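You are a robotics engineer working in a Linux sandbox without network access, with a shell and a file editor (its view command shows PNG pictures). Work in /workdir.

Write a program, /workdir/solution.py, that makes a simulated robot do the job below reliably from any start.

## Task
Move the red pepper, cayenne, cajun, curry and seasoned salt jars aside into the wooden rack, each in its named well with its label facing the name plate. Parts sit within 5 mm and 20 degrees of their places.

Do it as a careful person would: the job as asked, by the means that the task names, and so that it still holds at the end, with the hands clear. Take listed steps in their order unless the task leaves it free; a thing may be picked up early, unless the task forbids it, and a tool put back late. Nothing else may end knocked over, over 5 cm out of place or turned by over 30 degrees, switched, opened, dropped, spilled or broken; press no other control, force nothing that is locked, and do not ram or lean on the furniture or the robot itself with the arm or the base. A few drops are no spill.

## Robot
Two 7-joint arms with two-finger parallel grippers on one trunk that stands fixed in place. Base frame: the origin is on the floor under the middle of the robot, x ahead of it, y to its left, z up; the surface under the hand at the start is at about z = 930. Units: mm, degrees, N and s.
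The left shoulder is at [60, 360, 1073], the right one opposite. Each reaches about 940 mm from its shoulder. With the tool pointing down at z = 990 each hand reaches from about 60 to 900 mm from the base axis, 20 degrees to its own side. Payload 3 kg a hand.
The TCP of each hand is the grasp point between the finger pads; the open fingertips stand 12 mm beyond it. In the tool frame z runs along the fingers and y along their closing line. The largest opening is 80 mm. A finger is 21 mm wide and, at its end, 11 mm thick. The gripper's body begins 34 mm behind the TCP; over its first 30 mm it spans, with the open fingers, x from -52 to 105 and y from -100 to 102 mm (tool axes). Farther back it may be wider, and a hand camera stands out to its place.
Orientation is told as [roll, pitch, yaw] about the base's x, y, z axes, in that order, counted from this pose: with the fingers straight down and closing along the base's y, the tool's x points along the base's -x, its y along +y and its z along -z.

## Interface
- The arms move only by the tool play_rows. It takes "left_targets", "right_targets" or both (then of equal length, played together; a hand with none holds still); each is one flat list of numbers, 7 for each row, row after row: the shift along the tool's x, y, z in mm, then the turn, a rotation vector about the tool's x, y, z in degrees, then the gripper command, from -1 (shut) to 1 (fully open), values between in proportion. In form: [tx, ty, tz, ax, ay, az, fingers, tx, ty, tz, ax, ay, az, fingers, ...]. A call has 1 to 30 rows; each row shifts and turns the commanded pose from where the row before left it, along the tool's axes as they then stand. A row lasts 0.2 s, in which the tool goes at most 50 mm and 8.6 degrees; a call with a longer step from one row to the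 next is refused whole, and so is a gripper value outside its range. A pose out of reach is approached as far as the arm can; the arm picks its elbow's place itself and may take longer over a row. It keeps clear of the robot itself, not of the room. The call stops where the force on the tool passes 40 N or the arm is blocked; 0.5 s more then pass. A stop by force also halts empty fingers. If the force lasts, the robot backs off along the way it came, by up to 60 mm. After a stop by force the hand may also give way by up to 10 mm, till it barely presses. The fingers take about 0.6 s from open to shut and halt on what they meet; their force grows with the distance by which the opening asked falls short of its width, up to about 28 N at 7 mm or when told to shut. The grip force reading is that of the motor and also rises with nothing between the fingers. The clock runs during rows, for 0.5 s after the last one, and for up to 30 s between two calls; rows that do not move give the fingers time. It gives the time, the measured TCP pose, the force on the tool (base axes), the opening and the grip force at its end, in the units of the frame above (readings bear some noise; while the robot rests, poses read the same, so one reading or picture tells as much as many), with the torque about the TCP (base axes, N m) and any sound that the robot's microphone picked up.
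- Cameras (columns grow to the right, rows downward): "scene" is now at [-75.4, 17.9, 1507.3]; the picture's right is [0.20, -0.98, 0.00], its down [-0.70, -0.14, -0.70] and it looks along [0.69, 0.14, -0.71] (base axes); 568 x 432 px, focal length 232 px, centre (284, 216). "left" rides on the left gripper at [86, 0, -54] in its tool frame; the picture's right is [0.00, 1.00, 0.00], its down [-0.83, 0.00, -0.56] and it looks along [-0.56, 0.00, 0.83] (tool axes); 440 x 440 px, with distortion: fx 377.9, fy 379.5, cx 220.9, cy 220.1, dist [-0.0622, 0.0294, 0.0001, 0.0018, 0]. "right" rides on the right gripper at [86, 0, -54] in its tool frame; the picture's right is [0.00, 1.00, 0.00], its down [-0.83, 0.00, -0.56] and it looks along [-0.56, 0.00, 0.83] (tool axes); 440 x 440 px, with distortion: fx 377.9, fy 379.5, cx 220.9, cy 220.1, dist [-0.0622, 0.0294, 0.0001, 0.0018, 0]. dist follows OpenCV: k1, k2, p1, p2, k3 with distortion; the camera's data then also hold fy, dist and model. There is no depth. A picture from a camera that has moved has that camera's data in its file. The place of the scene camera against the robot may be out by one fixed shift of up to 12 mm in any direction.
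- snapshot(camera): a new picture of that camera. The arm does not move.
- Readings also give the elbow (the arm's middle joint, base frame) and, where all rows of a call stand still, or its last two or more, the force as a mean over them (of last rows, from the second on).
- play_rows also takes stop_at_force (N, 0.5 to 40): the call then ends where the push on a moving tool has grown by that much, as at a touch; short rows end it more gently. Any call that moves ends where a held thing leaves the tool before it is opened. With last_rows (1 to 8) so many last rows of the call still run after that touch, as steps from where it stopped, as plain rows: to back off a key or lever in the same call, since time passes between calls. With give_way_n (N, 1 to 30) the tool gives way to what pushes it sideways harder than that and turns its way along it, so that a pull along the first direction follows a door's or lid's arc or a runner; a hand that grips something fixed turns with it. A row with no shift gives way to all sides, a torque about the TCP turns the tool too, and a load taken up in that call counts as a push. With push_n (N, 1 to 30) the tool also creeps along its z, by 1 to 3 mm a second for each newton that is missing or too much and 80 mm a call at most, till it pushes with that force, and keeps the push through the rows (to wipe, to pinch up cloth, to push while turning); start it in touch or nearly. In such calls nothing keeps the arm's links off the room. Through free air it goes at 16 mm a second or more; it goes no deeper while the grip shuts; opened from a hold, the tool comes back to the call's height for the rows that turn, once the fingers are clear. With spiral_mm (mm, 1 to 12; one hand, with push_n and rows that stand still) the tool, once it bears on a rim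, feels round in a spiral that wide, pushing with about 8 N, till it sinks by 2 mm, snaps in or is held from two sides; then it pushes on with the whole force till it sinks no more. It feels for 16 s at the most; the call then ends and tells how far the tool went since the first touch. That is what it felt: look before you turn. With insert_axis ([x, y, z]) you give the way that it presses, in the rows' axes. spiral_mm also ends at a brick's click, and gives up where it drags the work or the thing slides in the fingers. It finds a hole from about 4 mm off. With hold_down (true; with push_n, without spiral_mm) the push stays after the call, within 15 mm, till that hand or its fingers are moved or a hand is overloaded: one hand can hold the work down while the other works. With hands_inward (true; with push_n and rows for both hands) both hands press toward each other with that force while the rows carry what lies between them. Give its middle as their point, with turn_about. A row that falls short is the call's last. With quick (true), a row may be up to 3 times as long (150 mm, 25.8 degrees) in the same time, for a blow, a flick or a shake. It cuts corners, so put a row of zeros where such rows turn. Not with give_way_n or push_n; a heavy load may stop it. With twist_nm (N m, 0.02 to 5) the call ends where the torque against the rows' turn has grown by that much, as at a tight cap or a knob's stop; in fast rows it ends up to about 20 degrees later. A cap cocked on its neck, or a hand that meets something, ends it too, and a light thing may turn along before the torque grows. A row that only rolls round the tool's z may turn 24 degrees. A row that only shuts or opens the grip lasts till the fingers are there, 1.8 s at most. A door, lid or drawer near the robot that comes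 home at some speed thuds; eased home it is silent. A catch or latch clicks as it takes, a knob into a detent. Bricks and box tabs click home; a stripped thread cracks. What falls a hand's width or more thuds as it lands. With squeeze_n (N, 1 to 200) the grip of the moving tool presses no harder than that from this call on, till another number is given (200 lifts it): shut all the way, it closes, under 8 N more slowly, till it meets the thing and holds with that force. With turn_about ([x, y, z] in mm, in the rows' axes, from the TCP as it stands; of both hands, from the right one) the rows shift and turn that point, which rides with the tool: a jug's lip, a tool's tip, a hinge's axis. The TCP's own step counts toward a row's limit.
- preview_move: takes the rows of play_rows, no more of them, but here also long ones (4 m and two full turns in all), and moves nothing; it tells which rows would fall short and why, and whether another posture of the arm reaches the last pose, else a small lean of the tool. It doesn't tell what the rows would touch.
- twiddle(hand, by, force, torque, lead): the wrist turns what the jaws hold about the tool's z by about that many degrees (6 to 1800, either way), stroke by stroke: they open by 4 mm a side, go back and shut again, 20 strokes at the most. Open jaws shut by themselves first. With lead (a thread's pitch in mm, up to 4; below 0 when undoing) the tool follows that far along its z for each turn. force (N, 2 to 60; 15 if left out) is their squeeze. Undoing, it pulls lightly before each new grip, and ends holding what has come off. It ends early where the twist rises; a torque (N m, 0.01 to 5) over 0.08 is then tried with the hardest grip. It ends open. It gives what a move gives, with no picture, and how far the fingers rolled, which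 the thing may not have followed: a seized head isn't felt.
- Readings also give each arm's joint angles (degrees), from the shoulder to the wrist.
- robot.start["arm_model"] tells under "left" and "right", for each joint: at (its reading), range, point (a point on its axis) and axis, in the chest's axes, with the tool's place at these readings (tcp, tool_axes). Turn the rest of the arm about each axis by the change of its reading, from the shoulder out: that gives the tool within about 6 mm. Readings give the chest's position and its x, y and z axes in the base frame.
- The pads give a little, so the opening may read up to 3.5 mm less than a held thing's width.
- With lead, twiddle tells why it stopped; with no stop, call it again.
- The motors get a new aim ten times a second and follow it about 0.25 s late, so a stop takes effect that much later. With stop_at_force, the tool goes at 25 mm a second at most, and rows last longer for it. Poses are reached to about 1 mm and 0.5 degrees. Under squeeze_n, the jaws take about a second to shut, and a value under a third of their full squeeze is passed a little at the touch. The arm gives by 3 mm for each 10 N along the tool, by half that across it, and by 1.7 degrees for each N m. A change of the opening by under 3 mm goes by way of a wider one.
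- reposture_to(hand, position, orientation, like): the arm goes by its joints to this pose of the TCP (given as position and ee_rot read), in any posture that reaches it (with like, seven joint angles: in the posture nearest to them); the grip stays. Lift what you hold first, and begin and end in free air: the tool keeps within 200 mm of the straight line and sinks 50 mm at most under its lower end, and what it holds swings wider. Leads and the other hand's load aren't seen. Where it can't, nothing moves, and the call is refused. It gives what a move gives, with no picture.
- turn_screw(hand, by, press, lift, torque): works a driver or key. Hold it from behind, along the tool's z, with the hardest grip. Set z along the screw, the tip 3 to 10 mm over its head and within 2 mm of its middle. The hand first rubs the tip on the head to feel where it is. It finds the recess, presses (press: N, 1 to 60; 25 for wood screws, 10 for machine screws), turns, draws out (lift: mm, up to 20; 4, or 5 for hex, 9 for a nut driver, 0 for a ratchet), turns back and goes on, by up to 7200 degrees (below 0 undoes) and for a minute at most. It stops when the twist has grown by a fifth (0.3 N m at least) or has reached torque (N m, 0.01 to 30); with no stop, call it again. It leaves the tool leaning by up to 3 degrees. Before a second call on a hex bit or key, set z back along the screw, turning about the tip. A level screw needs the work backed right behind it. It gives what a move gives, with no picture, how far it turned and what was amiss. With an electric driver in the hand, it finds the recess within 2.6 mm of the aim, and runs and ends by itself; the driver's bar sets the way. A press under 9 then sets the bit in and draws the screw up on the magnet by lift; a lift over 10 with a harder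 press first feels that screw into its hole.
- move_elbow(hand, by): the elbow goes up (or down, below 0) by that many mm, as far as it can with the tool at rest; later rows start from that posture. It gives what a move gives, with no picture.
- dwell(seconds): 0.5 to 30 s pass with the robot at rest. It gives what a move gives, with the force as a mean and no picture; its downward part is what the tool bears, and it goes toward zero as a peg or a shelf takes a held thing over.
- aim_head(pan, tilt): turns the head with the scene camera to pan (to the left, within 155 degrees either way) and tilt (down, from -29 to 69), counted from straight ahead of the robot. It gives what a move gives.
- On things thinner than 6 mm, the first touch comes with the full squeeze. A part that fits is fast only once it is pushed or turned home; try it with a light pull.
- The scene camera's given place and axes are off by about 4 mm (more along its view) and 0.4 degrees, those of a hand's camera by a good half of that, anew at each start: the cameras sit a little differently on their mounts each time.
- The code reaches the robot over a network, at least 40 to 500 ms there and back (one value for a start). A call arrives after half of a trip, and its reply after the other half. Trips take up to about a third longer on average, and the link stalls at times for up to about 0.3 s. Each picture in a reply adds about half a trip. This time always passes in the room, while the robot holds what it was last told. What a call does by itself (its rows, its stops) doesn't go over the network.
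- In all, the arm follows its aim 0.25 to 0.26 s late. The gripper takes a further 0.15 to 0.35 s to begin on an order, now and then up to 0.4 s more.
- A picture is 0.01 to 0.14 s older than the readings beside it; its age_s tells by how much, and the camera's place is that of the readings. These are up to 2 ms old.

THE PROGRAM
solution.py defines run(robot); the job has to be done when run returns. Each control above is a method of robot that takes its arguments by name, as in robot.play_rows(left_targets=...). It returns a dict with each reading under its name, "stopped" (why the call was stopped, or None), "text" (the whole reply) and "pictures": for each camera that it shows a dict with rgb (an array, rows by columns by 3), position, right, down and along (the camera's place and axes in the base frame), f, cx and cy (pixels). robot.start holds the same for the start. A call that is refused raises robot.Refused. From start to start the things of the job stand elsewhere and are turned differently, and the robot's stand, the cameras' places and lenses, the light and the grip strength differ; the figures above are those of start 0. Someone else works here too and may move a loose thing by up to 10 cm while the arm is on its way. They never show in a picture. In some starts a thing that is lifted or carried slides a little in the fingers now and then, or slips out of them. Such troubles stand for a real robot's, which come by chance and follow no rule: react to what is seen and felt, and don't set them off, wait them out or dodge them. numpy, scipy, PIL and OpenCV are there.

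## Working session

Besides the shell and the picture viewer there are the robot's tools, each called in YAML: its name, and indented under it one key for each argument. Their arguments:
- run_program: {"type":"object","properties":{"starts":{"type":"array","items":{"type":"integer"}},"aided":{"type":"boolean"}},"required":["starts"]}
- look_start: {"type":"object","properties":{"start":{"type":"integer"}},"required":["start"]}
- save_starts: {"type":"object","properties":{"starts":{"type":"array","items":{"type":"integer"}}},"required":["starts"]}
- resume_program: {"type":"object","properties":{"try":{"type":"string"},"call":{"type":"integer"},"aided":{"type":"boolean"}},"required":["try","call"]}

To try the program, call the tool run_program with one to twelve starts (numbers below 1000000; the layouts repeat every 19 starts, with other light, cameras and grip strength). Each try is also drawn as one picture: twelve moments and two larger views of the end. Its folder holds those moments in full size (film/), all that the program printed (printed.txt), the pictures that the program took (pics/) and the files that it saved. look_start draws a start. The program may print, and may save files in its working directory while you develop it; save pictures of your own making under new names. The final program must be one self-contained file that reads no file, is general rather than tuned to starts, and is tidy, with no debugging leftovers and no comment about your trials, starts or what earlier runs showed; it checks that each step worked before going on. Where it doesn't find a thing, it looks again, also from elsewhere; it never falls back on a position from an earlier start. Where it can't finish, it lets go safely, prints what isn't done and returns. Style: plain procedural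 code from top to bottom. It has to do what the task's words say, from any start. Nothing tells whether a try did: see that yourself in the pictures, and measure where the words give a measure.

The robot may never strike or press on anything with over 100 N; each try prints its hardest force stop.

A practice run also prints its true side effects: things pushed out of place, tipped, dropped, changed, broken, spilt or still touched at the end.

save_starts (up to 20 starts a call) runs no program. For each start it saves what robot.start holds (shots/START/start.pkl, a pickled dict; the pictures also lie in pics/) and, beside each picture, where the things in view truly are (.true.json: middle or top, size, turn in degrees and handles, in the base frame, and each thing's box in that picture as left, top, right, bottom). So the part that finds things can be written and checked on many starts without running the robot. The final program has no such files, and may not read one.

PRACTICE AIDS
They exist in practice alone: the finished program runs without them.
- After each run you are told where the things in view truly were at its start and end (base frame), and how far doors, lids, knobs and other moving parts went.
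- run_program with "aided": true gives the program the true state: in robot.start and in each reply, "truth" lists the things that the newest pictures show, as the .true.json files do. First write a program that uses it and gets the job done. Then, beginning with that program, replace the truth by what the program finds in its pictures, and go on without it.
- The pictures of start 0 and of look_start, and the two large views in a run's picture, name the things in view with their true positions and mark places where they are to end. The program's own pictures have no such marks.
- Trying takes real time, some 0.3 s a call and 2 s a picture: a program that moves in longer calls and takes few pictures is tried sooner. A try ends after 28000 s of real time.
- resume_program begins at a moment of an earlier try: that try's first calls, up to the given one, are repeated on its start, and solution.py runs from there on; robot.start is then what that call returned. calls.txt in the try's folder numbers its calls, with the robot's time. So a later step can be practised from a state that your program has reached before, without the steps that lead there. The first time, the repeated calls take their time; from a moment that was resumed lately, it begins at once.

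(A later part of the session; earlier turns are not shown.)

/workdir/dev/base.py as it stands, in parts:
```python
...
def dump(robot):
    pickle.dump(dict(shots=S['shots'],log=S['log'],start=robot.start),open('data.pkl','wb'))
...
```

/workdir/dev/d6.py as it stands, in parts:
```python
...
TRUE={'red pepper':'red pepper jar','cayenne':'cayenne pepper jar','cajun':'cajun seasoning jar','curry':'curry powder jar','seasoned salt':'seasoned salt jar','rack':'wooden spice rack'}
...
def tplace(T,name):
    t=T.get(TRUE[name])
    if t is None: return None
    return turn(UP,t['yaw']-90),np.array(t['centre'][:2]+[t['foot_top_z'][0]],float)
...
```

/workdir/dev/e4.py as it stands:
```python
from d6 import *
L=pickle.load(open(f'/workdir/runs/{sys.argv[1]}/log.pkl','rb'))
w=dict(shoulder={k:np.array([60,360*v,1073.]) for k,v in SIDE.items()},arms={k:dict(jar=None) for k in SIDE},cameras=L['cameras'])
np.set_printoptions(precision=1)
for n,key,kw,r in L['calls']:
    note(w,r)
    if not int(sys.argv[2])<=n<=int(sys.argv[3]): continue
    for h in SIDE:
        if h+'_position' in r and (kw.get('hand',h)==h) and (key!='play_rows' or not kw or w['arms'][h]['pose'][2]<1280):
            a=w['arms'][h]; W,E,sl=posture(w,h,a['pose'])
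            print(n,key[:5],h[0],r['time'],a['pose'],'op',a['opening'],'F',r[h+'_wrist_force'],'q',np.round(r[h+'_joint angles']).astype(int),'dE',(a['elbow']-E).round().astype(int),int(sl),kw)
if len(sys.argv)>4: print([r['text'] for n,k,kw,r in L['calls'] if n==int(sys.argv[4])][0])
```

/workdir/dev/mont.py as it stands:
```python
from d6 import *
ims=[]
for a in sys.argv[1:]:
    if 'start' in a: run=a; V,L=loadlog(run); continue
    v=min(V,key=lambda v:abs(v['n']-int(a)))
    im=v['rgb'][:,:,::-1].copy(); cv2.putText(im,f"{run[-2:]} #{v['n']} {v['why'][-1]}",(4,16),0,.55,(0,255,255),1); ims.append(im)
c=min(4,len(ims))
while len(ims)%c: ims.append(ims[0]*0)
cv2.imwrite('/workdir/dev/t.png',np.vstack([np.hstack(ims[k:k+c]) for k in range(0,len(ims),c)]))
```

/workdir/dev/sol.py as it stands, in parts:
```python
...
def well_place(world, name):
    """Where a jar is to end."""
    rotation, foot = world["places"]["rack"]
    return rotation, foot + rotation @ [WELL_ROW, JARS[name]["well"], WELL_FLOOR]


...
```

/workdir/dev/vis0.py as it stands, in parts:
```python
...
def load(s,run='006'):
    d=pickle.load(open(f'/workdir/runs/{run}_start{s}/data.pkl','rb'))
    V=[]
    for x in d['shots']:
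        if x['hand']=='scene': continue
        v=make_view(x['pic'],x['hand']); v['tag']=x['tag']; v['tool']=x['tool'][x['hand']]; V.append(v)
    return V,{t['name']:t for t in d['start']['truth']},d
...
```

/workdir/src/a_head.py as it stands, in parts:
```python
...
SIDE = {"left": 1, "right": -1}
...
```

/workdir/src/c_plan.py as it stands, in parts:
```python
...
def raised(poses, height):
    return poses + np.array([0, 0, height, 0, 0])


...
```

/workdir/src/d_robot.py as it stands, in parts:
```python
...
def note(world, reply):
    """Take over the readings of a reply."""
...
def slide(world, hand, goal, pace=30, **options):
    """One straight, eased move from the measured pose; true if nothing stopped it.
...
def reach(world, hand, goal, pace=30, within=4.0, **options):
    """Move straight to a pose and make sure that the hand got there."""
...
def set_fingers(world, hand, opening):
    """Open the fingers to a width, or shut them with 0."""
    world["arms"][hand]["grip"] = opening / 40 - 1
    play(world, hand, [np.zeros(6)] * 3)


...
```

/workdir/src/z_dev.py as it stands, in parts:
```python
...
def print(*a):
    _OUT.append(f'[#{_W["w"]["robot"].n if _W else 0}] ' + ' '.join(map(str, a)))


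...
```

```bash
cd /workdir/dev && export OMP_NUM_THREADS=1 OPENBLAS_NUM_THREADS=1 && python3 e4.py 010_start55 258 336 264 | cut -c1-210; python3 - <<'E'
from d6 import *
L=pickle.load(open('/workdir/runs/010_start55/log.pkl','rb'))
for v in L['views']:
    if 255<v['n']<340:
        T=v['truth']; r=tplace(T,'rack'); s=T[TRUE['seasoned salt']]
        wp=well_place(dict(places=dict(rack=r)),'seasoned salt')
        print(v['n'],v['why'][-1],s['centre'],s['tilt'],s['foot_top_z'],'rel well',(np.array(s['centre'])-wp[1])@r[0])
print(T[TRUE['rack']])
E
```

```text
258 play_ l 528.3 [ 648.2  450.4 1043.8   37.9   12.2] op 36.7 F [-0.4, -1.0, -2.7] q [-110  -33   95  118   35   52    6] dE [  31 -154  -43] 27 {}
258 play_ r 528.3 [ 370.7 -571.  1301.5    0.1    0.1] op 80.3 F [0.0, -0.6, 0.2] q [-38 -30   3 114   2  96 -36] dE [6 9 2] 74 {}
259 play_ l 531.1 [ 539.2  509.6 1045.8   38.3   12.2] op 36.7 F [-0.7, 0.0, -1.4] q [-89 -32  69 136  36  49  -4] dE [  56 -152  -43] 23 {}
259 play_ r 531.1 [ 370.7 -571.  1301.5    0.1    0.1] op 80.3 F [-0.2, -0.5, -0.3] q [-38 -30   3 114   2  96 -36] dE [6 9 2] 74 {}
260 move_ l 532.6 [ 539.3  509.6 1045.6   38.3   12.2] op 36.7 F [-0.3, -0.7, -2.8] q [-60 -15  43 138   9  42  15] dE [ 17 -56  -7] 23 {'hand': 'left', 'by': 43.29992756530828}
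262 play_ l 535.5 [ 537.8  510.8 1035.3   38.3   12.2] op 36.7 F [0.6, -0.2, -2.4] q [-60 -14  43 139   9  40  15] dE [ 18 -51  -5] 21 {'stop_at_force': 5}
263 play_ l 537.4 [ 538.   511.1 1023.    38.4   12. ] op 36.7 F [0.3, -0.1, 0.1] q [-61 -13  44 140   8  38  16] dE [ 14 -50  -5] 20 {'stop_at_force': 5}
264 play_ l 539.0 [ 539.1  511.3 1021.4   38.3   11.6] op 36.7 F [0.4, 1.5, 1.1] q [-60 -12  43 140   8  38  15] dE [ 15 -43  -4] 20 {'stop_at_force': 10}
265 play_ l 541.1 [ 537.4  511.5 1044.3   38.3   12.1] op 36.7 F [-0.4, 0.2, -1.0] q [-59 -15  42 139   9  41  15] dE [ 17 -56  -6] 23 {}
265 play_ r 541.1 [ 370.7 -571.  1301.5    0.1    0.1] op 80.3 F [0.3, 0.5, 0.2] q [-38 -30   3 114   2  96 -36] dE [6 9 2] 74 {}
267 play_ l 544.0 [ 536.9  510.4 1034.7   38.3   12.1] op 36.7 F [-0.5, -0.5, -1.4] q [-60 -14  42 140   8  40  15] dE [ 17 -52  -4] 21 {'stop_at_force': 5}
268 play_ l 545.8 [ 538.1  510.7 1035.4   38.3   12.1] op 36.7 F [-0.5, -0.7, -1.5] q [-60 -14  42 139   8  40  16] dE [ 15 -50  -4] 21 {'stop_at_force': 5}
269 play_ l 547.7 [ 538.2  511.  1023.    38.4   12. ] op 36.7 F [0.7, 0.3, -1.5] q [-60 -12  43 140   7  38  16] dE [ 16 -45  -4] 20 {'stop_at_force': 5}
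270 play_ l 549.2 [ 539.2  510.9 1021.8   38.    11.7] op 36.7 F [-1.0, 1.2, 1.1] q [-59 -12  42 140   8  38  16] dE [ 16 -41  -2] 20 {'stop_at_force': 10}
271 play_ l 551.5 [ 536.9  510.7 1044.    38.    12.1] op 36.7 F [0.3, 0.2, -2.3] q [-58 -15  41 139   8  41  15] dE [ 16 -50  -5] 23 {}
271 play_ r 551.5 [ 370.7 -571.  1301.5    0.1    0.1] op 80.3 F [0.8, -0.4, 0.4] q [-38 -30   3 114   2  96 -36] dE [6 9 2] 74 {}
273 play_ l 554.1 [ 540.   510.8 1035.9   38.    12.1] op 36.7 F [-0.3, 0.3, -2.6] q [-59 -14  42 139   7  40  16] dE [ 15 -47  -4] 22 {'stop_at_force': 5}
274 play_ l 555.9 [ 541.1  510.7 1035.2   38.    12.1] op 36.7 F [-0.1, 0.2, -2.8] q [-59 -13  42 139   7  40  16] dE [ 16 -46  -6] 21 {'stop_at_force': 5}
275 play_ l 557.7 [ 540.3  510.  1035.1   38.    12.1] op 36.7 F [-0.1, 0.1, -1.9] q [-59 -13  42 139   7  40  16] dE [ 13 -47  -3] 21 {'stop_at_force': 5}
276 play_ l 559.5 [ 540.2  510.6 1035.4   38.    12.1] op 36.7 F [-0.5, 0.1, -2.5] q [-59 -13  42 139   7  40  16] dE [ 13 -47  -3] 21 {'stop_at_force': 5}
277 play_ l 561.3 [ 540.4  511.1 1024.4   38.    12.1] op 36.7 F [-0.5, 0.4, -1.9] q [-59 -12  42 140   6  38  17] dE [ 14 -42  -3] 20 {'stop_at_force': 5}
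278 play_ l 562.6 [ 540.1  510.7 1023.8   37.9   11.9] op 36.7 F [-1.2, 0.1, -1.8] q [-59 -12  42 140   6  38  17] dE [ 11 -44  -4] 20 {'stop_at_force': 10}
279 play_ l 564.9 [ 541.3  510.4 1045.4   38.    12.1] op 36.7 F [0.8, -0.2, -1.2] q [-58 -14  41 138   7  42  16] dE [ 13 -49  -3] 23 {}
279 play_ r 564.9 [ 370.7 -571.  1301.5    0.1    0.1] op 80.3 F [0.1, 0.1, -0.3] q [-38 -30   3 114   2  96 -36] dE [6 9 2] 74 {}
281 play_ l 567.7 [ 536.1  509.9 1035.6   38.    12.1] op 36.7 F [0.1, -0.3, -2.2] q [-58 -14  40 140   8  40  16] dE [ 14 -49  -3] 21 {'stop_at_force': 5}
282 play_ l 569.5 [ 535.6  510.  1035.1   38.    12.1] op 36.7 F [0.4, 0.0, -2.1] q [-58 -14  40 140   8  40  16] dE [ 13 -49  -5] 21 {'stop_at_force': 5}
283 play_ l 571.3 [ 535.1  511.2 1035.4   38.    12.1] op 36.7 F [0.0, 0.0, -2.1] q [-58 -14  40 140   8  40  15] dE [ 15 -50  -7] 21 {'stop_at_force': 5}
284 play_ l 573.1 [ 535.2  511.2 1035.4   38.    12.1] op 36.7 F [0.0, -0.3, -2.3] q [-58 -14  40 140   8  40  15] dE [ 15 -50  -7] 21 {'stop_at_force': 5}
285 play_ l 575.0 [ 535.9  510.8 1024.    37.9   12. ] op 36.7 F [-0.6, -0.3, -0.8] q [-58 -13  41 140   7  38  16] dE [ 14 -47  -4] 20 {'stop_at_force': 5}
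286 play_ l 576.5 [ 535.5  511.  1022.9   38.1   11.8] op 36.7 F [0.7, 1.2, 2.5] q [-57 -12  40 140   8  38  16] dE [ 12 -44  -2] 20 {'stop_at_force': 10}
287 play_ l 578.7 [ 535.2  510.5 1044.5   38.1   12.3] op 36.7 F [-0.2, 0.0, -1.8] q [-56 -15  39 139   8  41  15] dE [ 14 -50  -1] 23 {}
287 play_ r 578.7 [ 370.7 -570.9 1301.5    0.1    0.1] op 80.3 F [0.5, 0.1, 0.4] q [-38 -30   3 114   1  96 -36] dE [6 9 2] 74 {}
289 play_ l 581.4 [ 537.9  513.1 1035.8   38.1   12.3] op 36.7 F [1.2, 0.3, -2.1] q [-57 -13  40 139   7  40  16] dE [ 14 -43  -3] 21 {'stop_at_force': 5}
290 play_ l 583.2 [ 538.1  512.2 1034.7   38.1   12.3] op 36.7 F [0.4, 0.3, -2.3] q [-57 -13  40 139   7  40  16] dE [ 14 -43  -3] 21 {'stop_at_force': 5}
291 play_ l 585.0 [ 538.   513.3 1035.2   38.1   12.3] op 36.7 F [1.4, 0.0, -2.4] q [-57 -13  40 139   7  40  16] dE [ 14 -43  -3] 21 {'stop_at_force': 5}
292 play_ l 586.8 [ 538.3  512.5 1035.6   38.1   12.3] op 36.7 F [0.2, -1.2, -1.9] q [-57 -13  40 139   7  40  16] dE [ 14 -43  -3] 21 {'stop_at_force': 5}
293 play_ l 588.7 [ 538.1  513.  1023.    38.1   12.1] op 36.7 F [0.4, -0.5, -0.5] q [-57 -12  40 140   6  38  17] dE [ 15 -43  -5] 20 {'stop_at_force': 5}
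294 play_ l 590.4 [ 537.8  513.4 1020.9   38.1   11.7] op 36.7 F [-0.6, -0.5, 3.0] q [-56 -12  39 140   7  38  16] dE [ 11 -39  -2] 20 {'stop_at_force': 10}
295 play_ l 592.6 [ 537.5  513.4 1044.7   38.2   12.2] op 36.7 F [-0.4, -0.6, -2.3] q [-56 -14  38 139   7  41  16] dE [ 14 -46  -6] 23 {}
295 play_ r 592.6 [ 370.7 -571.  1301.5    0.1    0.1] op 80.3 F [-0.9, -0.7, -0.1] q [-38 -30   3 114   1  96 -36] dE [6 9 2] 74 {}
297 play_ l 595.4 [ 537.5  508.3 1035.8   38.2   12.2] op 36.7 F [-0.2, -0.2, -2.3] q [-56 -14  39 140   7  40  17] dE [ 15 -43  -4] 21 {'stop_at_force': 5}
298 play_ l 597.2 [ 537.5  508.3 1035.8   38.2   12.2] op 36.7 F [0.1, 0.8, -1.9] q [-56 -14  39 140   7  40  17] dE [ 15 -43  -4] 21 {'stop_at_force': 5}
299 play_ l 599.0 [ 538.6  508.5 1036.4   38.2   12.2] op 36.7 F [0.8, -0.3, -1.7] q [-56 -14  39 139   6  40  17] dE [ 14 -42  -5] 22 {'stop_at_force': 5}
300 play_ l 600.8 [ 538.9  507.4 1035.6   38.2   12.2] op 36.7 F [0.5, 0.1, -1.4] q [-56 -13  39 139   6  40  17] dE [ 14 -42  -5] 21 {'stop_at_force': 5}
301 play_ l 602.6 [ 538.5  508.1 1024.4   38.1   12.2] op 36.7 F [1.6, 0.0, -1.0] q [-56 -12  39 140   6  38  18] dE [  9 -39  -2] 20 {'stop_at_force': 5}
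302 play_ l 604.1 [ 538.1  508.3 1024.4   38.1   12.1] op 36.7 F [-0.3, -0.3, -1.2] q [-56 -12  39 140   6  38  18] dE [ 14 -41  -4] 20 {'stop_at_force': 10}
303 play_ l 606.3 [ 538.3  507.5 1045.3   38.2   12.2] op 36.7 F [-0.5, -0.1, -1.4] q [-55 -14  38 139   7  41  17] dE [ 17 -49  -6] 23 {}
303 play_ r 606.3 [ 370.7 -571.  1301.5    0.1    0.1] op 80.3 F [-0.4, 0.5, -0.7] q [-38 -30   3 114   1  96 -36] dE [6 9 2] 74 {}
304 play_ l 610.4 [ 349.4  550.2 1045.6   38.2   12.2] op 36.7 F [0.5, 0.8, -2.9] q [-49 -44  17 164  16  48  -7] dE [ 39 -53  -9] 28 {}
304 play_ r 610.4 [ 370.7 -570.9 1301.6    0.1    0.1] op 80.3 F [-0.1, 0.5, -0.6] q [-38 -30   3 114   1  96 -36] dE [6 9 2] 74 {}
305 play_ l 616.6 [ 411.5    1.3 1045.7 -132.2   12. ] op 36.7 F [-0.1, 1.1, -2.0] q [  20   -6   21  130   17   58 -100] dE [-9 -9 -3] 39 {}
305 play_ r 616.6 [ 370.7 -571.  1301.5    0.1    0.1] op 80.3 F [0.1, 0.3, 0.4] q [-38 -30   3 114   1  96 -36] dE [6 9 2] 74 {}
307 play_ l 619.1 [ 410.9    0.5 1036.9 -132.2   12. ] op 36.7 F [0.2, -0.7, -1.9] q [  20   -6   22  130   17   56 -100] dE [ -6 -11  -1] 37 {'stop_at_force': 5}
308 play_ l 620.9 [ 410.9    0.6 1036.9 -132.2   12. ] op 36.7 F [0.0, 0.1, -1.7] q [  20   -6   22  130   17   56 -100] dE [ -6 -11  -1] 37 {'stop_at_force': 5}
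309 play_ l 622.7 [ 409.9    0.4 1036.3 -132.2   12. ] op 36.7 F [0.0, 0.8, -1.6] q [  20   -6   22  130   17   56 -100] dE [-9 -8  0] 37 {'stop_at_force': 5}
310 play_ l 625.7 [ 409.2    0.  1003.6 -132.2   12. ] op 36.7 F [0.0, -0.3, -2.3] q [  20   -3   22  133   17   51 -101] dE [-4 -2 -1] 32 {'stop_at_force': 5}
311 play_ l 627.3 [ 409.3    0.  1003.7 -132.2   12. ] op 45.8 F [-0.1, -0.3, 0.0] q [  20   -3   22  133   17   51 -101] dE [-4 -2 -1] 32 {}
311 play_ r 627.3 [ 370.7 -571.  1301.5    0.1    0.1] op 80.3 F [0.6, -0.3, -0.3] q [-38 -30   3 114   1  96 -36] dE [6 9 2] 74 {}
312 play_ l 629.9 [ 417.8    9.4 1062.  -132.2   12. ] op 45.8 F [-0.1, -0.6, 0.5] q [  20   -8   20  128   17   60 -101] dE [-8 -9 -2] 41 {}
312 play_ r 629.9 [ 370.7 -571.  1301.5    0.1    0.1] op 80.3 F [-0.6, -0.4, 0.1] q [-38 -30   3 114   1  96 -36] dE [6 9 2] 74 {}
313 play_ l 631.5 [ 417.8    9.4 1062.  -132.2   12. ] op 79.7 F [-0.1, 0.1, -0.2] q [  20   -8   20  128   17   60 -101] dE [-8 -9 -2] 41 {}
313 play_ r 631.5 [ 370.7 -571.  1301.5    0.1    0.1] op 80.3 F [0.5, 1.0, 1.1] q [-38 -30   3 114   1  96 -36] dE [6 9 2] 74 {}
314 play_ l 636.8 [ 637.   483.4 1219.2 -135.     5.2] op 79.7 F [0.6, -0.4, -0.1] q [  -4    9  -10   84    4   91 -149] dE [ 0 -6  1] 46 {}
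314 play_ r 636.8 [ 370.7 -571.  1301.5    0.1    0.1] op 80.3 F [-0.3, 0.6, 0.5] q [-38 -30   3 114   1  96 -36] dE [6 9 2] 74 {}
316 play_ l 641.6 [ 473.5   64.8 1147.2 -134.9    5.2] op 79.7 F [-0.1, -0.1, -0.6] q [  18   -9   15  117    8   73 -105] dE [ -5 -11   0] 54 {}
316 play_ r 641.6 [ 370.6 -571.1 1301.5    0.1    0.1] op 80.3 F [0.1, 0.4, 0.4] q [-38 -30   3 114   1  96 -36] dE [6 9 2] 74 {}
318 play_ l 645.3 [ 473.5   64.8 1147.3 -135.     5.2] op 52.8 F [0.8, 0.5, 0.2] q [  18   -9   15  117    8   73 -105] dE [ -5 -11   0] 54 {}
318 play_ r 645.3 [ 370.7 -571.  1301.5    0.1    0.1] op 80.3 F [-1.3, 0.0, 0.5] q [-38 -30   3 114   1  96 -36] dE [6 9 2] 74 {}
319 play_ l 649.6 [ 417.8   -8.4 1062.1 -225.2   11.7] op 52.8 F [-0.8, 0.0, -0.7] q [  26    2   20  116    0   74 -179] dE [ 3  3 -1] 15 {}
319 play_ r 649.6 [ 370.7 -571.  1301.5    0.1    0.1] op 80.3 F [-0.2, 0.1, -0.2] q [-38 -30   3 114   1  96 -36] dE [6 9 2] 74 {}
321 play_ l 653.6 [ 408.7    0.4 1002.2 -225.2   11.7] op 52.8 F [1.3, 0.3, 0.0] q [  26    3   20  124   -1   65 -179] dE [ 4  3 -2] 15 {'stop_at_force': 5}
323 play_ l 655.5 [ 408.5    0.2 1002.3 -225.1   11.7] op 36.5 F [-0.4, -0.1, 0.7] q [  26    3   20  124   -1   65 -178] dE [ 5  3 -2] 15 {}
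323 play_ r 655.5 [ 370.7 -571.  1301.5    0.1    0.1] op 80.3 F [0.0, 0.4, -0.6] q [-38 -30   3 114   1  96 -36] dE [6 9 2] 74 {}
325 play_ l 657.9 [ 408.8    0.8 1044.2 -225.2   11.7] op 36.5 F [-0.4, 0.7, -2.0] q [  26    0   20  120    0   71 -179] dE [-1 -2  1] 15 {}
325 play_ r 657.9 [ 370.7 -571.  1301.5    0.1    0.1] op 80.3 F [-0.2, 1.2, 0.3] q [-38 -30   3 114   1  96 -36] dE [6 9 2] 74 {}
327 play_ l 665.6 [ 348.7  550.2 1046.2  -55.1   11.6] op 36.5 F [0.2, 0.3, -1.6] q [-31 -35  -8 156   8  60 -96] dE [-16  17  -2] 42 {}
327 play_ r 665.6 [ 370.7 -571.  1301.6    0.1    0.1] op 80.3 F [0.5, -0.2, 0.0] q [-38 -30   3 114   1  96 -36] dE [6 9 2] 74 {}
328 play_ l 669.0 [ 540.6  511.5 1044.4  -55.1   11.6] op 36.5 F [0.4, 0.1, -1.8] q [-22  -7   2 132  14  53 -84] dE [1 0 0] 35 {}
328 play_ r 669.0 [ 370.7 -571.  1301.5    0.1    0.1] op 80.3 F [0.2, -0.4, 0.0] q [-38 -30   3 114   1  96 -36] dE [6 9 2] 74 {}
330 play_ l 671.8 [ 540.6  512.5 1044.7  -51.8   11.6] op 36.5 F [-0.3, -0.4, -1.6] q [-23  -7   2 132  14  52 -81] dE [ 1 -1  1] 34 {}
330 play_ r 671.8 [ 370.8 -570.9 1301.5    0.1    0.1] op 80.3 F [0.4, 0.6, 0.3] q [-38 -30   3 114   1  96 -36] dE [6 9 2] 74 {}
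331 play_ l 673.6 [ 539.7  513.1 1035.1  -51.8   11.6] op 36.5 F [-0.6, -0.5, -1.2] q [-23  -7   2 133  14  51 -82] dE [ 3 -3  0] 32 {'stop_at_force': 5}
332 play_ l 675.4 [ 539.6  513.1 1034.5  -51.8   11.6] op 36.5 F [-0.2, 0.0, -1.7] q [-23  -7   2 133  14  51 -82] dE [ 2 -3  0] 32 {'stop_at_force': 5}
333 play_ l 677.2 [ 541.1  512.1 1035.4  -51.8   11.6] op 36.5 F [-0.1, 0.0, -1.1] q [-22  -6   2 133  14  51 -81] dE [ 0 -2  1] 33 {'stop_at_force': 5}
334 play_ l 679.1 [ 539.9  512.8 1034.9  -51.8   11.6] op 36.5 F [0.3, 1.1, -1.7] q [-22  -7   2 133  14  51 -81] dE [ 0 -2 -2] 32 {'stop_at_force': 5}
335 play_ l 681.7 [ 540.7  512.2 1010.3  -51.8   11.6] op 36.5 F [-0.4, -0.2, -2.1] q [-22  -4   2 134  15  48 -82] dE [ 1 -2  1] 29 {'stop_at_force': 5}
336 play_ l 683.3 [ 540.6  512.2 1010.4  -51.3   11.6] op 45.6 F [0.0, -0.1, -0.4] q [-22  -4   2 134  15  47 -82] dE [ 4 -4 -1] 29 {}
336 play_ r 683.3 [ 370.7 -571.  1301.5    0.1    0.1] op 80.3 F [-0.6, -0.9, 0.5] q [-38 -30   3 114   1  96 -36] dE [6 9 2] 74 {}
time: 539.0
left_position: [539.4, 512.0, 1021.6]
left_ee_rot: [-1.3, -11.6, 38.6]
left_wrist_force: [0.4, 1.5, 1.1]
left_moment: [-0.25, 0.0, 0.04]
left_opening: 36.7
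left_grip_force: 39.6
left_joint angles: [-60.3, -12.2, 43.3, 140.0, 8.5, 37.9, 15.4]
left_elbow: [107.0, 326.7, 1394.3]
right_position: [370.4, -571.5, 1301.8]
right_ee_rot: [-0.1, -0.1, 0.1]
right_wrist_force: [0.0, 0.5, 0.7]
right_moment: [0.0, 0.02, -0.02]
right_opening: 80.3
right_grip_force: 0.1
right_joint angles: [-38.5, -30.0, 2.9, 114.2, 1.5, 95.7, -36.0]
right_elbow: [-5.6, -302.3, 1389.5]
left joints allow a turn about the tool's z of: [230.0, -140.0]
chest position: [0.1, 0.2, 1072.8]
chest axes: [[1.0, 0.0, 0.0], [0.0, 1.0, -0.0001], [0.0, 0.0001, 1.0]]
head pan, tilt: [12.3, 39.5]
stopped in row 5 (left hand): the force on the tool changed by as much as was asked; the commanded pose now lies on the row's line, as far along as the tool got
256 check_hold [608.0, -170.0, 1007.0] 0 [972.0, 1043.0] rel well [ 196.77 -656.69   69.  ]
261 check_hold [540.0, 510.0, 1008.0] 1 [972.0, 1044.0] rel well [ 0.27 -2.16 70.  ]
266 check_hold [538.0, 512.0, 1006.0] 1 [971.0, 1042.0] rel well [-2.08 -0.57 68.  ]
272 check_hold [538.0, 512.0, 1006.0] 0 [970.0, 1042.0] rel well [-2.08 -0.57 68.  ]
280 check_hold [542.0, 511.0, 1008.0] 0 [972.0, 1043.0] rel well [ 2.04 -0.79 70.  ]
288 check_hold [536.0, 512.0, 1007.0] 1 [971.0, 1043.0] rel well [-4.04 -0.96 69.  ]
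296 check_hold [538.0, 514.0, 1007.0] 1 [971.0, 1043.0] rel well [-2.46  1.39 69.  ]
306 check_hold [412.0, 2.0, 1008.0] 0 [972.0, 1044.0] rel well [ -28.45 -525.25   70.  ]
315 look [409.0, 0.0, 965.0] 0 [930.0, 1001.0] rel well [ -31.02 -527.78   27.  ]
317 look [409.0, 0.0, 965.0] 0 [930.0, 1001.0] rel well [ -31.02 -527.78   27.  ]
320 follow [409.0, 0.0, 965.0] 0 [930.0, 1001.0] rel well [ -31.02 -527.78   27.  ]
322 follow [409.0, 0.0, 965.0] 0 [930.0, 1001.0] rel well [ -31.02 -527.78   27.  ]
324 pick_up [409.0, 0.0, 965.0] 0 [930.0, 1001.0] rel well [ -31.02 -527.78   27.  ]
326 check_hold [409.0, 1.0, 1007.0] 0 [972.0, 1043.0] rel well [ -31.21 -526.8    69.  ]
329 check_hold [541.0, 513.0, 1008.0] 0 [972.0, 1043.0] rel well [ 0.67  0.98 70.  ]
339 move_jar [541.0, 514.0, 973.0] 0 [938.0, 1009.0] rel well [ 0.48  1.96 35.  ]
{'name': 'wooden spice rack', 'centre': [522.0, 369.0, 943.0], 'size': [384.0, 106.0, 26.0], 'yaw': 79.0, 'tilt': 0, 'foot_top_z': [930.0, 956.0]}
```

```bash
cd /workdir && cp solution.py dev/solution_010.py && cat src/a_head.py src/b_vision.py src/c_plan.py src/d_robot.py > solution.py && cat >> solution.py <<'E'

def run(robot):
    import pickle
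    world = dict(robot=robot, cameras=None, places={}, arms={hand: dict(grip=1.0, jar=None, low=False) for hand in SIDE},
                 shoulder={k:np.array([60,360*v,1073.]) for k,v in SIDE.items()})
    note(world, robot.play_rows(right_targets=[0,0,0,0,0,0,1]))
    h='right'; arm=world['arms'][h]
    print(arm['pose'], world['arms']['left']['pose'])
    reach(world,h,raised(arm['pose'],100))
    reach(world,h,np.array([450,-60,1150,0,0.]))
    def jar():
        r=robot.snapshot(camera='scene')
        for t in r['truth']:
            if t['name']=='curry powder jar': return t
    j=jar(); print(j); out=[]
    set_fingers(world,h,0)
    for y in (0,25,40,50,62,75,95,115,128):
        for x in (-90,-75,-62,-52,-44,44,52,60,70,85,100,115,130,142):
            if y>62 and (x>100 or x<-62): continue
            c=j['centre']
            top=np.array([c[0]+x,c[1]-y,1070,0,0.])
            reach(world,h,top,30,2)
            ok=slide(world,h,top-[0,0,120,0,0],20,stop_at_force=2.5)
            r=robot.play_rows(right_targets=[0,0,0,0,0,0,-1]*2)
            z=r['right_position'][2]
            slide(world,h,top,30)
            out.append((x,y,ok,z,r['right_wrist_force'],r['right_moment'],c))
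            if not ok:
                k=jar()
                if k: j=k
                print(x,y,round(z-1043,1),r['right_wrist_force'],r['right_moment'],j['centre'],j['tilt'])
                if j['tilt']>5: pickle.dump(out,open('probe.pkl','wb')); return
    pickle.dump(out,open('probe.pkl','wb'))
E
sed -n '380,384p' runs/010_start56/calls.txt | cut -c1-150
```

```text
380 827.6 s play_rows
381 829.2 s play_rows
382 829.3 s snapshot
383 836.9 s play_rows
384 839.8 s play_rows
```

resume_program:
  try: "010_start56"
  call: 382
  aided: true

```text
start 56: the program ran to its end; ended at 1928 s after 485 calls; force stops 0; side effects: none; picture: runs/011_start56/film.png
truly, at the start (base frame, mm): wooden spice rack middle [445.0, 359.0, 943.0], turned -81.0 degrees; red pepper jar middle [651.0, -105.0, 982.0], turned 56.0 degrees; cayenne pepper jar middle [576.0, 242.0, 982.0], turned -173.0 degrees; cajun seasoning jar middle [518.0, -103.0, 980.0], turned 60.0 degrees; curry powder jar middle [746.0, -365.0, 985.0], turned 70.0 degrees; seasoned salt jar middle [535.0, -210.0, 965.0], turned 169.0 degrees; cajun seasoning jar lid middle [518.0, -103.0, 1027.0], turned 60.0 degrees; seasoned salt jar cap middle [535.0, -210.0, 998.0], turned 169.0 degrees; red pepper jar lid middle [651.0, -105.0, 1029.0], turned 56.0 degrees; cayenne pepper jar lid middle [576.0, 242.0, 1029.0], turned -173.0 degrees; dijon mustard bottle cap middle [728.0, -165.0, 1045.0], turned -89.0 degrees; stone ground mustard bottle cap middle [727.0, -240.0, 1086.0], turned -92.0 degrees; balsamic vinegar bottle cap middle [786.0, -4.0, 1187.0], turned -93.0 degrees; dijon mustard bottle middle [728.0, -165.0, 991.0], turned -89.0 degrees; stone ground mustard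 bottle middle [727.0, -240.0, 1011.0], turned -92.0 degrees; white wine vinegar bottle cap middle [791.0, 59.0, 1188.0], turned -85.0 degrees
truly, at the end (base frame, mm): wooden spice rack middle [443.0, 359.0, 943.0], turned -81.0 degrees; red pepper jar middle [429.0, 516.0, 990.0], turned -82.0 degrees; cayenne pepper jar middle [438.0, 442.0, 990.0], turned -84.0 degrees; cajun seasoning jar middle [452.0, 372.0, 988.0], turned -84.0 degrees; curry powder jar middle [382.0, 9.0, 985.0], turned 178.0 degrees; seasoned salt jar middle [475.0, 219.0, 973.0], turned -79.0 degrees; curry powder jar lid middle [382.0, 9.0, 1036.0], turned 178.0 degrees; dijon mustard bottle middle [728.0, -165.0, 991.0], turned -89.0 degrees; stone ground mustard bottle middle [727.0, -240.0, 1011.0], turned -92.0 degrees; red pepper jar lid middle [429.0, 516.0, 1037.0], turned -82.0 degrees; cayenne pepper jar lid middle [438.0, 442.0, 1037.0], turned -84.0 degrees; balsamic vinegar bottle middle [786.0, -4.0, 1062.0], turned -93.0 degrees; seasoned salt jar cap middle [475.0, 219.0, 1006.0], turned -79.0 degrees; cajun seasoning jar lid middle [452.0, 372.0, 1035.0], turned -84.0 degrees; balsamic vinegar bottle cap middle [786.0, -4.0, 1187.0], turned -93.0 degrees; oregano jar middle [822.0, -117.0, 981.0], turned -76.0 degrees
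truly, parts that move: grinder head turns from 0 (shut) to 360 (open) degrees: -0 at the start, -0 to -0 on the way, -0 at the end
985.0] 0
60 25 -49.2 [-1.2, -0.4, 0.5] [-0.01, 0.02, -0.01] [379.0, 7.0, 985.0] 0
70 25 -53.4 [-1.0, 0.3, 0.7] [0.0, 0.01, 0.01] [379.0, 7.0, 985.0] 0
85 25 -49.3 [-0.4, -0.3, 1.2] [0.02, 0.06, 0.02] [379.0, 7.0, 985.0] 0
100 25 -49.5 [0.3, -1.5, 0.4] [0.04, 0.13, 0.06] [379.0, 7.0, 985.0] 0
115 25 -53.7 [0.0, -1.4, 1.4] [0.01, 0.11, 0.07] [379.0, 7.0, 985.0] 0
-62 40 -41.3 [-0.6, -0.5, -0.1] [0.0, -0.06, 0.01] [379.0, 7.0, 985.0] 0
-52 40 -32.5 [-1.2, 0.6, 0.7] [0.02, -0.04, 0.01] [379.0, 7.0, 985.0] 0
-44 40 -28.5 [0.0, -0.1, 1.8] [0.06, -0.02, 0.0] [379.0, 7.0, 985.0] 0
44 40 -29.3 [-0.7, -0.1, 0.3] [0.01, 0.02, 0.02] [379.0, 7.0, 985.0] 0
52 40 -36.3 [0.2, 0.3, 1.1] [0.02, 0.04, -0.02] [379.0, 7.0, 985.0] 0
60 40 -42.2 [0.5, -0.2, -0.2] [0.01, 0.02, -0.02] [379.0, 7.0, 985.0] 0
-62 50 -39.5 [-1.0, 0.0, 0.6] [0.08, -0.05, 0.01] [379.0, 7.0, 985.0] 0
-52 50 -31.2 [-0.8, -0.3, 0.0] [0.0, -0.01, 0.01] [379.0, 7.0, 985.0] 0
-44 50 -28.0 [0.4, -0.2, 1.8] [0.02, -0.04, -0.02] [379.0, 7.0, 985.0] 0
44 50 -29.5 [0.4, 1.1, 0.6] [-0.02, 0.05, 0.0] [379.0, 7.0, 985.0] 0
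52 50 -33.9 [0.6, -0.3, 0.1] [0.04, 0.04, -0.01] [379.0, 7.0, 985.0] 0
60 50 -43.6 [0.2, -0.1, 0.2] [0.02, 0.0, 0.0] [379.0, 7.0, 985.0] 0
-62 62 -41.1 [-0.1, -0.2, 0.9] [0.04, -0.02, -0.01] [379.0, 7.0, 985.0] 0
-52 62 -31.1 [-0.3, -1.0, -0.3] [0.03, 0.0, -0.06] [379.0, 7.0, 985.0] 0
-44 62 -27.4 [0.2, 0.5, 1.7] [0.07, -0.02, 0.01] [379.0, 7.0, 985.0] 0
44 62 -28.8 [0.4, 0.1, 1.0] [-0.01, 0.0, 0.01] [379.0, 7.0, 985.0] 0
52 62 -33.9 [0.4, 0.0, 1.0] [0.0, 0.01, 0.01] [379.0, 7.0, 985.0] 0
60 62 -40.1 [0.7, 0.9, 0.2] [0.04, 0.03, -0.02] [379.0, 7.0, 985.0] 0
-62 75 -43.3 [-0.3, -0.7, 0.1] [0.07, -0.05, 0.0] [379.0, 7.0, 985.0] 0
-52 75 -33.6 [0.0, -0.2, 1.0] [0.02, -0.01, 0.03] [379.0, 7.0, 985.0] 0
-44 75 -29.3 [-0.5, -0.2, -0.1] [0.02, 0.01, 0.05] [379.0, 7.0, 985.0] 0
44 75 -31.3 [0.1, 0.7, 1.2] [0.06, 0.05, -0.04] [379.0, 7.0, 985.0] 0
52 75 -37.5 [-0.1, 0.3, 1.2] [0.04, 0.04, -0.02] [379.0, 7.0, 985.0] 0
60 75 -43.8 [0.1, -0.3, 0.3] [0.03, 0.01, -0.03] [379.0, 7.0, 985.0] 0
-52 95 -49.5 [-0.7, -1.2, 0.1] [0.04, -0.03, 0.0] [382.0, 9.0, 985.0] 0
-44 95 -34.0 [0.4, -0.7, 0.5] [0.03, -0.01, 0.07] [382.0, 9.0, 985.0] 0
44 95 -34.0 [-0.7, 0.1, 0.7] [0.03, 0.05, 0.02] [382.0, 9.0, 985.0] 0
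52 95 -34.2 [-0.5, 0.7, 0.4] [0.06, 0.03, 0.03] [382.0, 9.0, 985.0] 0
-44 115 -34.0 [0.8, -0.5, 1.0] [0.07, -0.03, -0.01] [382.0, 9.0, 985.0] 0
44 115 -34.2 [0.0, 0.1, 0.5] [0.07, 0.01, 0.04] [382.0, 9.0, 985.0] 0
```

```bash
cd /workdir && head -24 runs/011_start56/printed.txt | cut -c1-200; python3 - <<'E'
import pickle,numpy as np
o=pickle.load(open('/workdir/runs/011_start56/probe.pkl','rb'))
xs=sorted({r[0] for r in o}); ys=sorted({r[1] for r in o})
print('    ',*[f'{x:6d}' for x in xs])
for y in ys:
    print(f'{y:4d}',*[next((f'{r[3]-1043:6.0f}' if not r[2] else '     .' for r in o if r[:2]==(x,y)),'      ') for x in xs])
E
```

```text
[ 447.9          -3.5        1073.5         176.34420731   58.5003499 ] [ 3.69300000e+02  5.70900000e+02  1.31080000e+03  2.00872686e-01
 -1.00003808e-01]
{'name': 'curry powder jar', 'centre': [378.0, 7.0, 985.0], 'size': [48.0, 48.0, 110.0], 'yaw': 178.0, 'tilt': 0, 'foot_top_z': [930.0, 1040.0]}
-75 0 -48.0 [0.1, -0.4, -0.5] [0.01, -0.01, 0.01] [378.0, 7.0, 985.0] 0
-62 0 -45.0 [-0.6, 0.3, 0.6] [0.01, -0.07, 0.01] [378.0, 7.0, 985.0] 0
-52 0 -33.9 [-0.4, 0.0, 0.9] [0.03, -0.06, 0.01] [378.0, 7.0, 985.0] 0
-44 0 -34.0 [-0.1, -0.2, 1.3] [0.0, -0.08, -0.04] [378.0, 7.0, 985.0] 0
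44 0 -33.9 [0.1, -0.1, 1.3] [0.04, 0.03, 0.03] [378.0, 7.0, 985.0] 0
52 0 -37.1 [1.2, 0.2, -0.3] [-0.02, 0.0, -0.03] [378.0, 7.0, 985.0] 0
60 0 -57.5 [-0.4, 0.6, 0.6] [0.06, 0.02, 0.01] [378.0, 7.0, 985.0] 0
70 0 -51.4 [0.1, -0.1, -0.8] [-0.01, -0.01, 0.01] [378.0, 7.0, 985.0] 0
85 0 -49.7 [0.2, -0.1, 2.3] [0.03, 0.2, 0.01] [378.0, 7.0, 985.0] 0
100 0 -49.1 [0.0, 1.1, 0.5] [-0.01, 0.11, -0.01] [378.0, 7.0, 985.0] 0
115 0 -49.2 [-0.3, -0.1, 1.2] [0.01, 0.05, 0.0] [378.0, 7.0, 985.0] 0
-62 25 -44.8 [0.3, 0.2, 2.1] [0.01, -0.05, 0.05] [379.0, 7.0, 985.0] 0
-52 25 -33.6 [0.5, -0.1, 0.0] [-0.02, -0.03, 0.05] [379.0, 7.0, 985.0] 0
-44 25 -32.6 [0.2, 1.0, -0.5] [0.03, -0.01, 0.02] [379.0, 7.0, 985.0] 0
44 25 -33.9 [-0.4, 0.1, 1.2] [-0.02, 0.03, -0.01] [379.0, 7.0, 985.0] 0
52 25 -41.5 [-0.9, -0.3, -0.5] [-0.03, 0.02, -0.03] [379.0, 7.0, 985.0] 0
60 25 -49.2 [-1.2, -0.4, 0.5] [-0.01, 0.02, -0.01] [379.0, 7.0, 985.0] 0
70 25 -53.4 [-1.0, 0.3, 0.7] [0.0, 0.01, 0.01] [379.0, 7.0, 985.0] 0
85 25 -49.3 [-0.4, -0.3, 1.2] [0.02, 0.06, 0.02] [379.0, 7.0, 985.0] 0
100 25 -49.5 [0.3, -1.5, 0.4] [0.04, 0.13, 0.06] [379.0, 7.0, 985.0] 0
115 25 -53.7 [0.0, -1.4, 1.4] [0.01, 0.11, 0.07] [379.0, 7.0, 985.0] 0
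        -90    -75    -62    -52    -44     44     52     60     70     85    100    115    130    142
   0      .    -48    -45    -34    -34    -34    -37    -58    -51    -50    -49    -49      .      .
  25      .      .    -45    -34    -33    -34    -42    -49    -53    -49    -50    -54      .      .
  40      .      .    -41    -32    -28    -29    -36    -42      .      .      .      .      .      .
  50      .      .    -40    -31    -28    -30    -34    -44      .      .      .      .      .      .
  62      .      .    -41    -31    -27    -29    -34    -40      .      .      .      .      .      .
  75                  -43    -34    -29    -31    -38    -44      .      .      .                     
  95                    .    -50    -34    -34    -34      .      .      .      .                     
 115                    .      .    -34    -34      .      .      .      .      .                     
 128                    .      .      .      .      .      .      .      .      .                     
```

```bash
cd /workdir && python3 - <<'E'
s=open('solution.py').read()
a=s.index("    for y in (0,25,40,50,62,75,95,115,128):"); b=s.index("            c=j['centre']")
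s=s[:a]+"""    for y,xs in ((55,(-72,-68,-30,0,30,66)),(70,(0,)),(85,(0,30)),(100,(0,)),(115,(0,)),(121,(0,)),(-55,(-68,-62,-52,-44,0,44,52,60,66)),(-75,(-62,-44,44,60)),(-95,(-52,0,52)),(-115,(0,)),(-25,(-75,-62,60,85,115)),(-33,(85,)),(33,(85,)),(0,(-82,122))):
        for x in xs:
"""+s[b:]
s=s.replace("print(x,y,round(z-1043,1),r['right_wrist_force'],r['right_moment'],j['centre'],j['tilt'])","pass")
s=s.replace("    pickle.dump(out,open('probe.pkl','wb'))\n","    pickle.dump(out,open('probe.pkl','wb'))\n    print('done')\n")
open('solution.py','w').write(s)
E
tail -22 solution.py
```

```text
        r=robot.snapshot(camera='scene')
        for t in r['truth']:
            if t['name']=='curry powder jar': return t
    j=jar(); print(j); out=[]
    set_fingers(world,h,0)
    for y,xs in ((55,(-72,-68,-30,0,30,66)),(70,(0,)),(85,(0,30)),(100,(0,)),(115,(0,)),(121,(0,)),(-55,(-68,-62,-52,-44,0,44,52,60,66)),(-75,(-62,-44,44,60)),(-95,(-52,0,52)),(-115,(0,)),(-25,(-75,-62,60,85,115)),(-33,(85,)),(33,(85,)),(0,(-82,122))):
        for x in xs:
            c=j['centre']
            top=np.array([c[0]+x,c[1]-y,1070,0,0.])
            reach(world,h,top,30,2)
            ok=slide(world,h,top-[0,0,120,0,0],20,stop_at_force=2.5)
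            r=robot.play_rows(right_targets=[0,0,0,0,0,0,-1]*2)
            z=r['right_position'][2]
            slide(world,h,top,30)
            out.append((x,y,ok,z,r['right_wrist_force'],r['right_moment'],c))
            if not ok:
                k=jar()
                if k: j=k
                pass
                if j['tilt']>5: pickle.dump(out,open('probe.pkl','wb')); return
    pickle.dump(out,open('probe.pkl','wb'))
    print('done')
```

resume_program:
  try: "010_start56"
  call: 382
  aided: true

```text
start 56: the program ran to its end; ended at 1201 s after 196 calls; force stops 0; side effects: none; picture: runs/012_start56/film.png
truly, at the start (base frame, mm): wooden spice rack middle [445.0, 359.0, 943.0], turned -81.0 degrees; red pepper jar middle [651.0, -105.0, 982.0], turned 56.0 degrees; cayenne pepper jar middle [576.0, 242.0, 982.0], turned -173.0 degrees; cajun seasoning jar middle [518.0, -103.0, 980.0], turned 60.0 degrees; curry powder jar middle [746.0, -365.0, 985.0], turned 70.0 degrees; seasoned salt jar middle [535.0, -210.0, 965.0], turned 169.0 degrees; cajun seasoning jar lid middle [518.0, -103.0, 1027.0], turned 60.0 degrees; seasoned salt jar cap middle [535.0, -210.0, 998.0], turned 169.0 degrees; red pepper jar lid middle [651.0, -105.0, 1029.0], turned 56.0 degrees; cayenne pepper jar lid middle [576.0, 242.0, 1029.0], turned -173.0 degrees; dijon mustard bottle cap middle [728.0, -165.0, 1045.0], turned -89.0 degrees; stone ground mustard bottle cap middle [727.0, -240.0, 1086.0], turned -92.0 degrees; balsamic vinegar bottle cap middle [786.0, -4.0, 1187.0], turned -93.0 degrees; dijon mustard bottle middle [728.0, -165.0, 991.0], turned -89.0 degrees; stone ground mustard bottle middle [727.0, -240.0, 1011.0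], turned -92.0 degrees; white wine vinegar bottle cap middle [791.0, 59.0, 1188.0], turned -85.0 degrees
truly, at the end (base frame, mm): wooden spice rack middle [443.0, 359.0, 943.0], turned -81.0 degrees; red pepper jar middle [429.0, 516.0, 990.0], turned -82.0 degrees; cayenne pepper jar middle [438.0, 442.0, 990.0], turned -84.0 degrees; cajun seasoning jar middle [452.0, 372.0, 988.0], turned -84.0 degrees; curry powder jar middle [378.0, 7.0, 985.0], turned 178.0 degrees; seasoned salt jar middle [475.0, 219.0, 973.0], turned -79.0 degrees; curry powder jar lid middle [378.0, 7.0, 1036.0], turned 178.0 degrees; seasoned salt jar cap middle [475.0, 219.0, 1006.0], turned -79.0 degrees; red pepper jar lid middle [429.0, 516.0, 1037.0], turned -82.0 degrees; balsamic vinegar bottle middle [786.0, -4.0, 1062.0], turned -93.0 degrees; white wine vinegar bottle middle [791.0, 59.0, 1062.0], turned -85.0 degrees; dijon mustard bottle middle [728.0, -165.0, 991.0], turned -89.0 degrees; cayenne pepper jar lid middle [438.0, 442.0, 1037.0], turned -84.0 degrees; tallow jar lid middle [797.0, 136.0, 1045.0], turned -77.0 degrees; butter block middle [751.0, 209.0, 986.0], turned -91.0 degrees; tallow jar middle [797.0, 136.0, 989.0], turned -77.0 degrees
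[ 448.           -3.5        1073.4         176.34420731   58.5003499 ] [ 3.69400000e+02  5.71000000e+02  1.31090000e+03  2.00872686e-01
 -1.00003808e-01]
{'name': 'curry powder jar', 'centre': [378.0, 7.0, 985.0], 'size': [48.0, 48.0, 110.0], 'yaw': 178.0, 'tilt': 0, 'foot_top_z': [930.0, 1040.0]}
done
```

```bash
cd /workdir && python3 - <<'E'
import pickle,numpy as np
o=pickle.load(open('/workdir/runs/012_start56/probe.pkl','rb'))
for r in o: print(r[0],r[1],'free' if r[2] else round(r[3]-1043,1),r[6])
E
```

```text
-72 55 free [378.0, 7.0, 985.0]
-68 55 -46.6 [378.0, 7.0, 985.0]
-30 55 -23.5 [378.0, 7.0, 985.0]
0 55 -23.1 [378.0, 7.0, 985.0]
30 55 -24.0 [378.0, 7.0, 985.0]
66 55 -47.1 [378.0, 7.0, 985.0]
0 70 -23.1 [378.0, 7.0, 985.0]
0 85 -23.4 [378.0, 7.0, 985.0]
30 85 -27.0 [378.0, 7.0, 985.0]
0 100 -27.7 [378.0, 7.0, 985.0]
0 115 -33.8 [378.0, 7.0, 985.0]
0 121 -33.9 [378.0, 7.0, 985.0]
-68 -55 -60.9 [378.0, 7.0, 985.0]
-62 -55 -49.6 [378.0, 7.0, 985.0]
-52 -55 -34.1 [378.0, 7.0, 985.0]
-44 -55 -34.0 [378.0, 7.0, 985.0]
0 -55 -30.4 [378.0, 7.0, 985.0]
44 -55 -34.1 [378.0, 7.0, 985.0]
52 -55 -33.7 [378.0, 7.0, 985.0]
60 -55 -45.7 [378.0, 7.0, 985.0]
66 -55 -54.2 [378.0, 7.0, 985.0]
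-62 -75 -54.8 [378.0, 7.0, 985.0]
-44 -75 -34.1 [378.0, 7.0, 985.0]
44 -75 -34.1 [378.0, 7.0, 985.0]
60 -75 -52.3 [378.0, 7.0, 985.0]
-52 -95 -34.0 [378.0, 7.0, 985.0]
0 -95 -34.0 [378.0, 7.0, 985.0]
52 -95 -34.1 [378.0, 7.0, 985.0]
0 -115 -34.5 [378.0, 7.0, 985.0]
-75 -25 free [378.0, 7.0, 985.0]
-62 -25 -45.0 [378.0, 7.0, 985.0]
60 -25 -55.2 [378.0, 7.0, 985.0]
85 -25 -49.2 [378.0, 7.0, 985.0]
115 -25 -52.9 [378.0, 7.0, 985.0]
85 -33 free [378.0, 7.0, 985.0]
85 33 -80.8 [378.0, 7.0, 985.0]
-82 0 free [378.0, 7.0, 985.0]
122 0 -57.1 [378.0, 7.0, 985.0]
```

```bash
cd /workdir/dev && export OMP_NUM_THREADS=1 OPENBLAS_NUM_THREADS=1 && python3 mont.py 010_start56 283 290 390 394 396 382 010_start55 202 209
```

```text
(no output)
```

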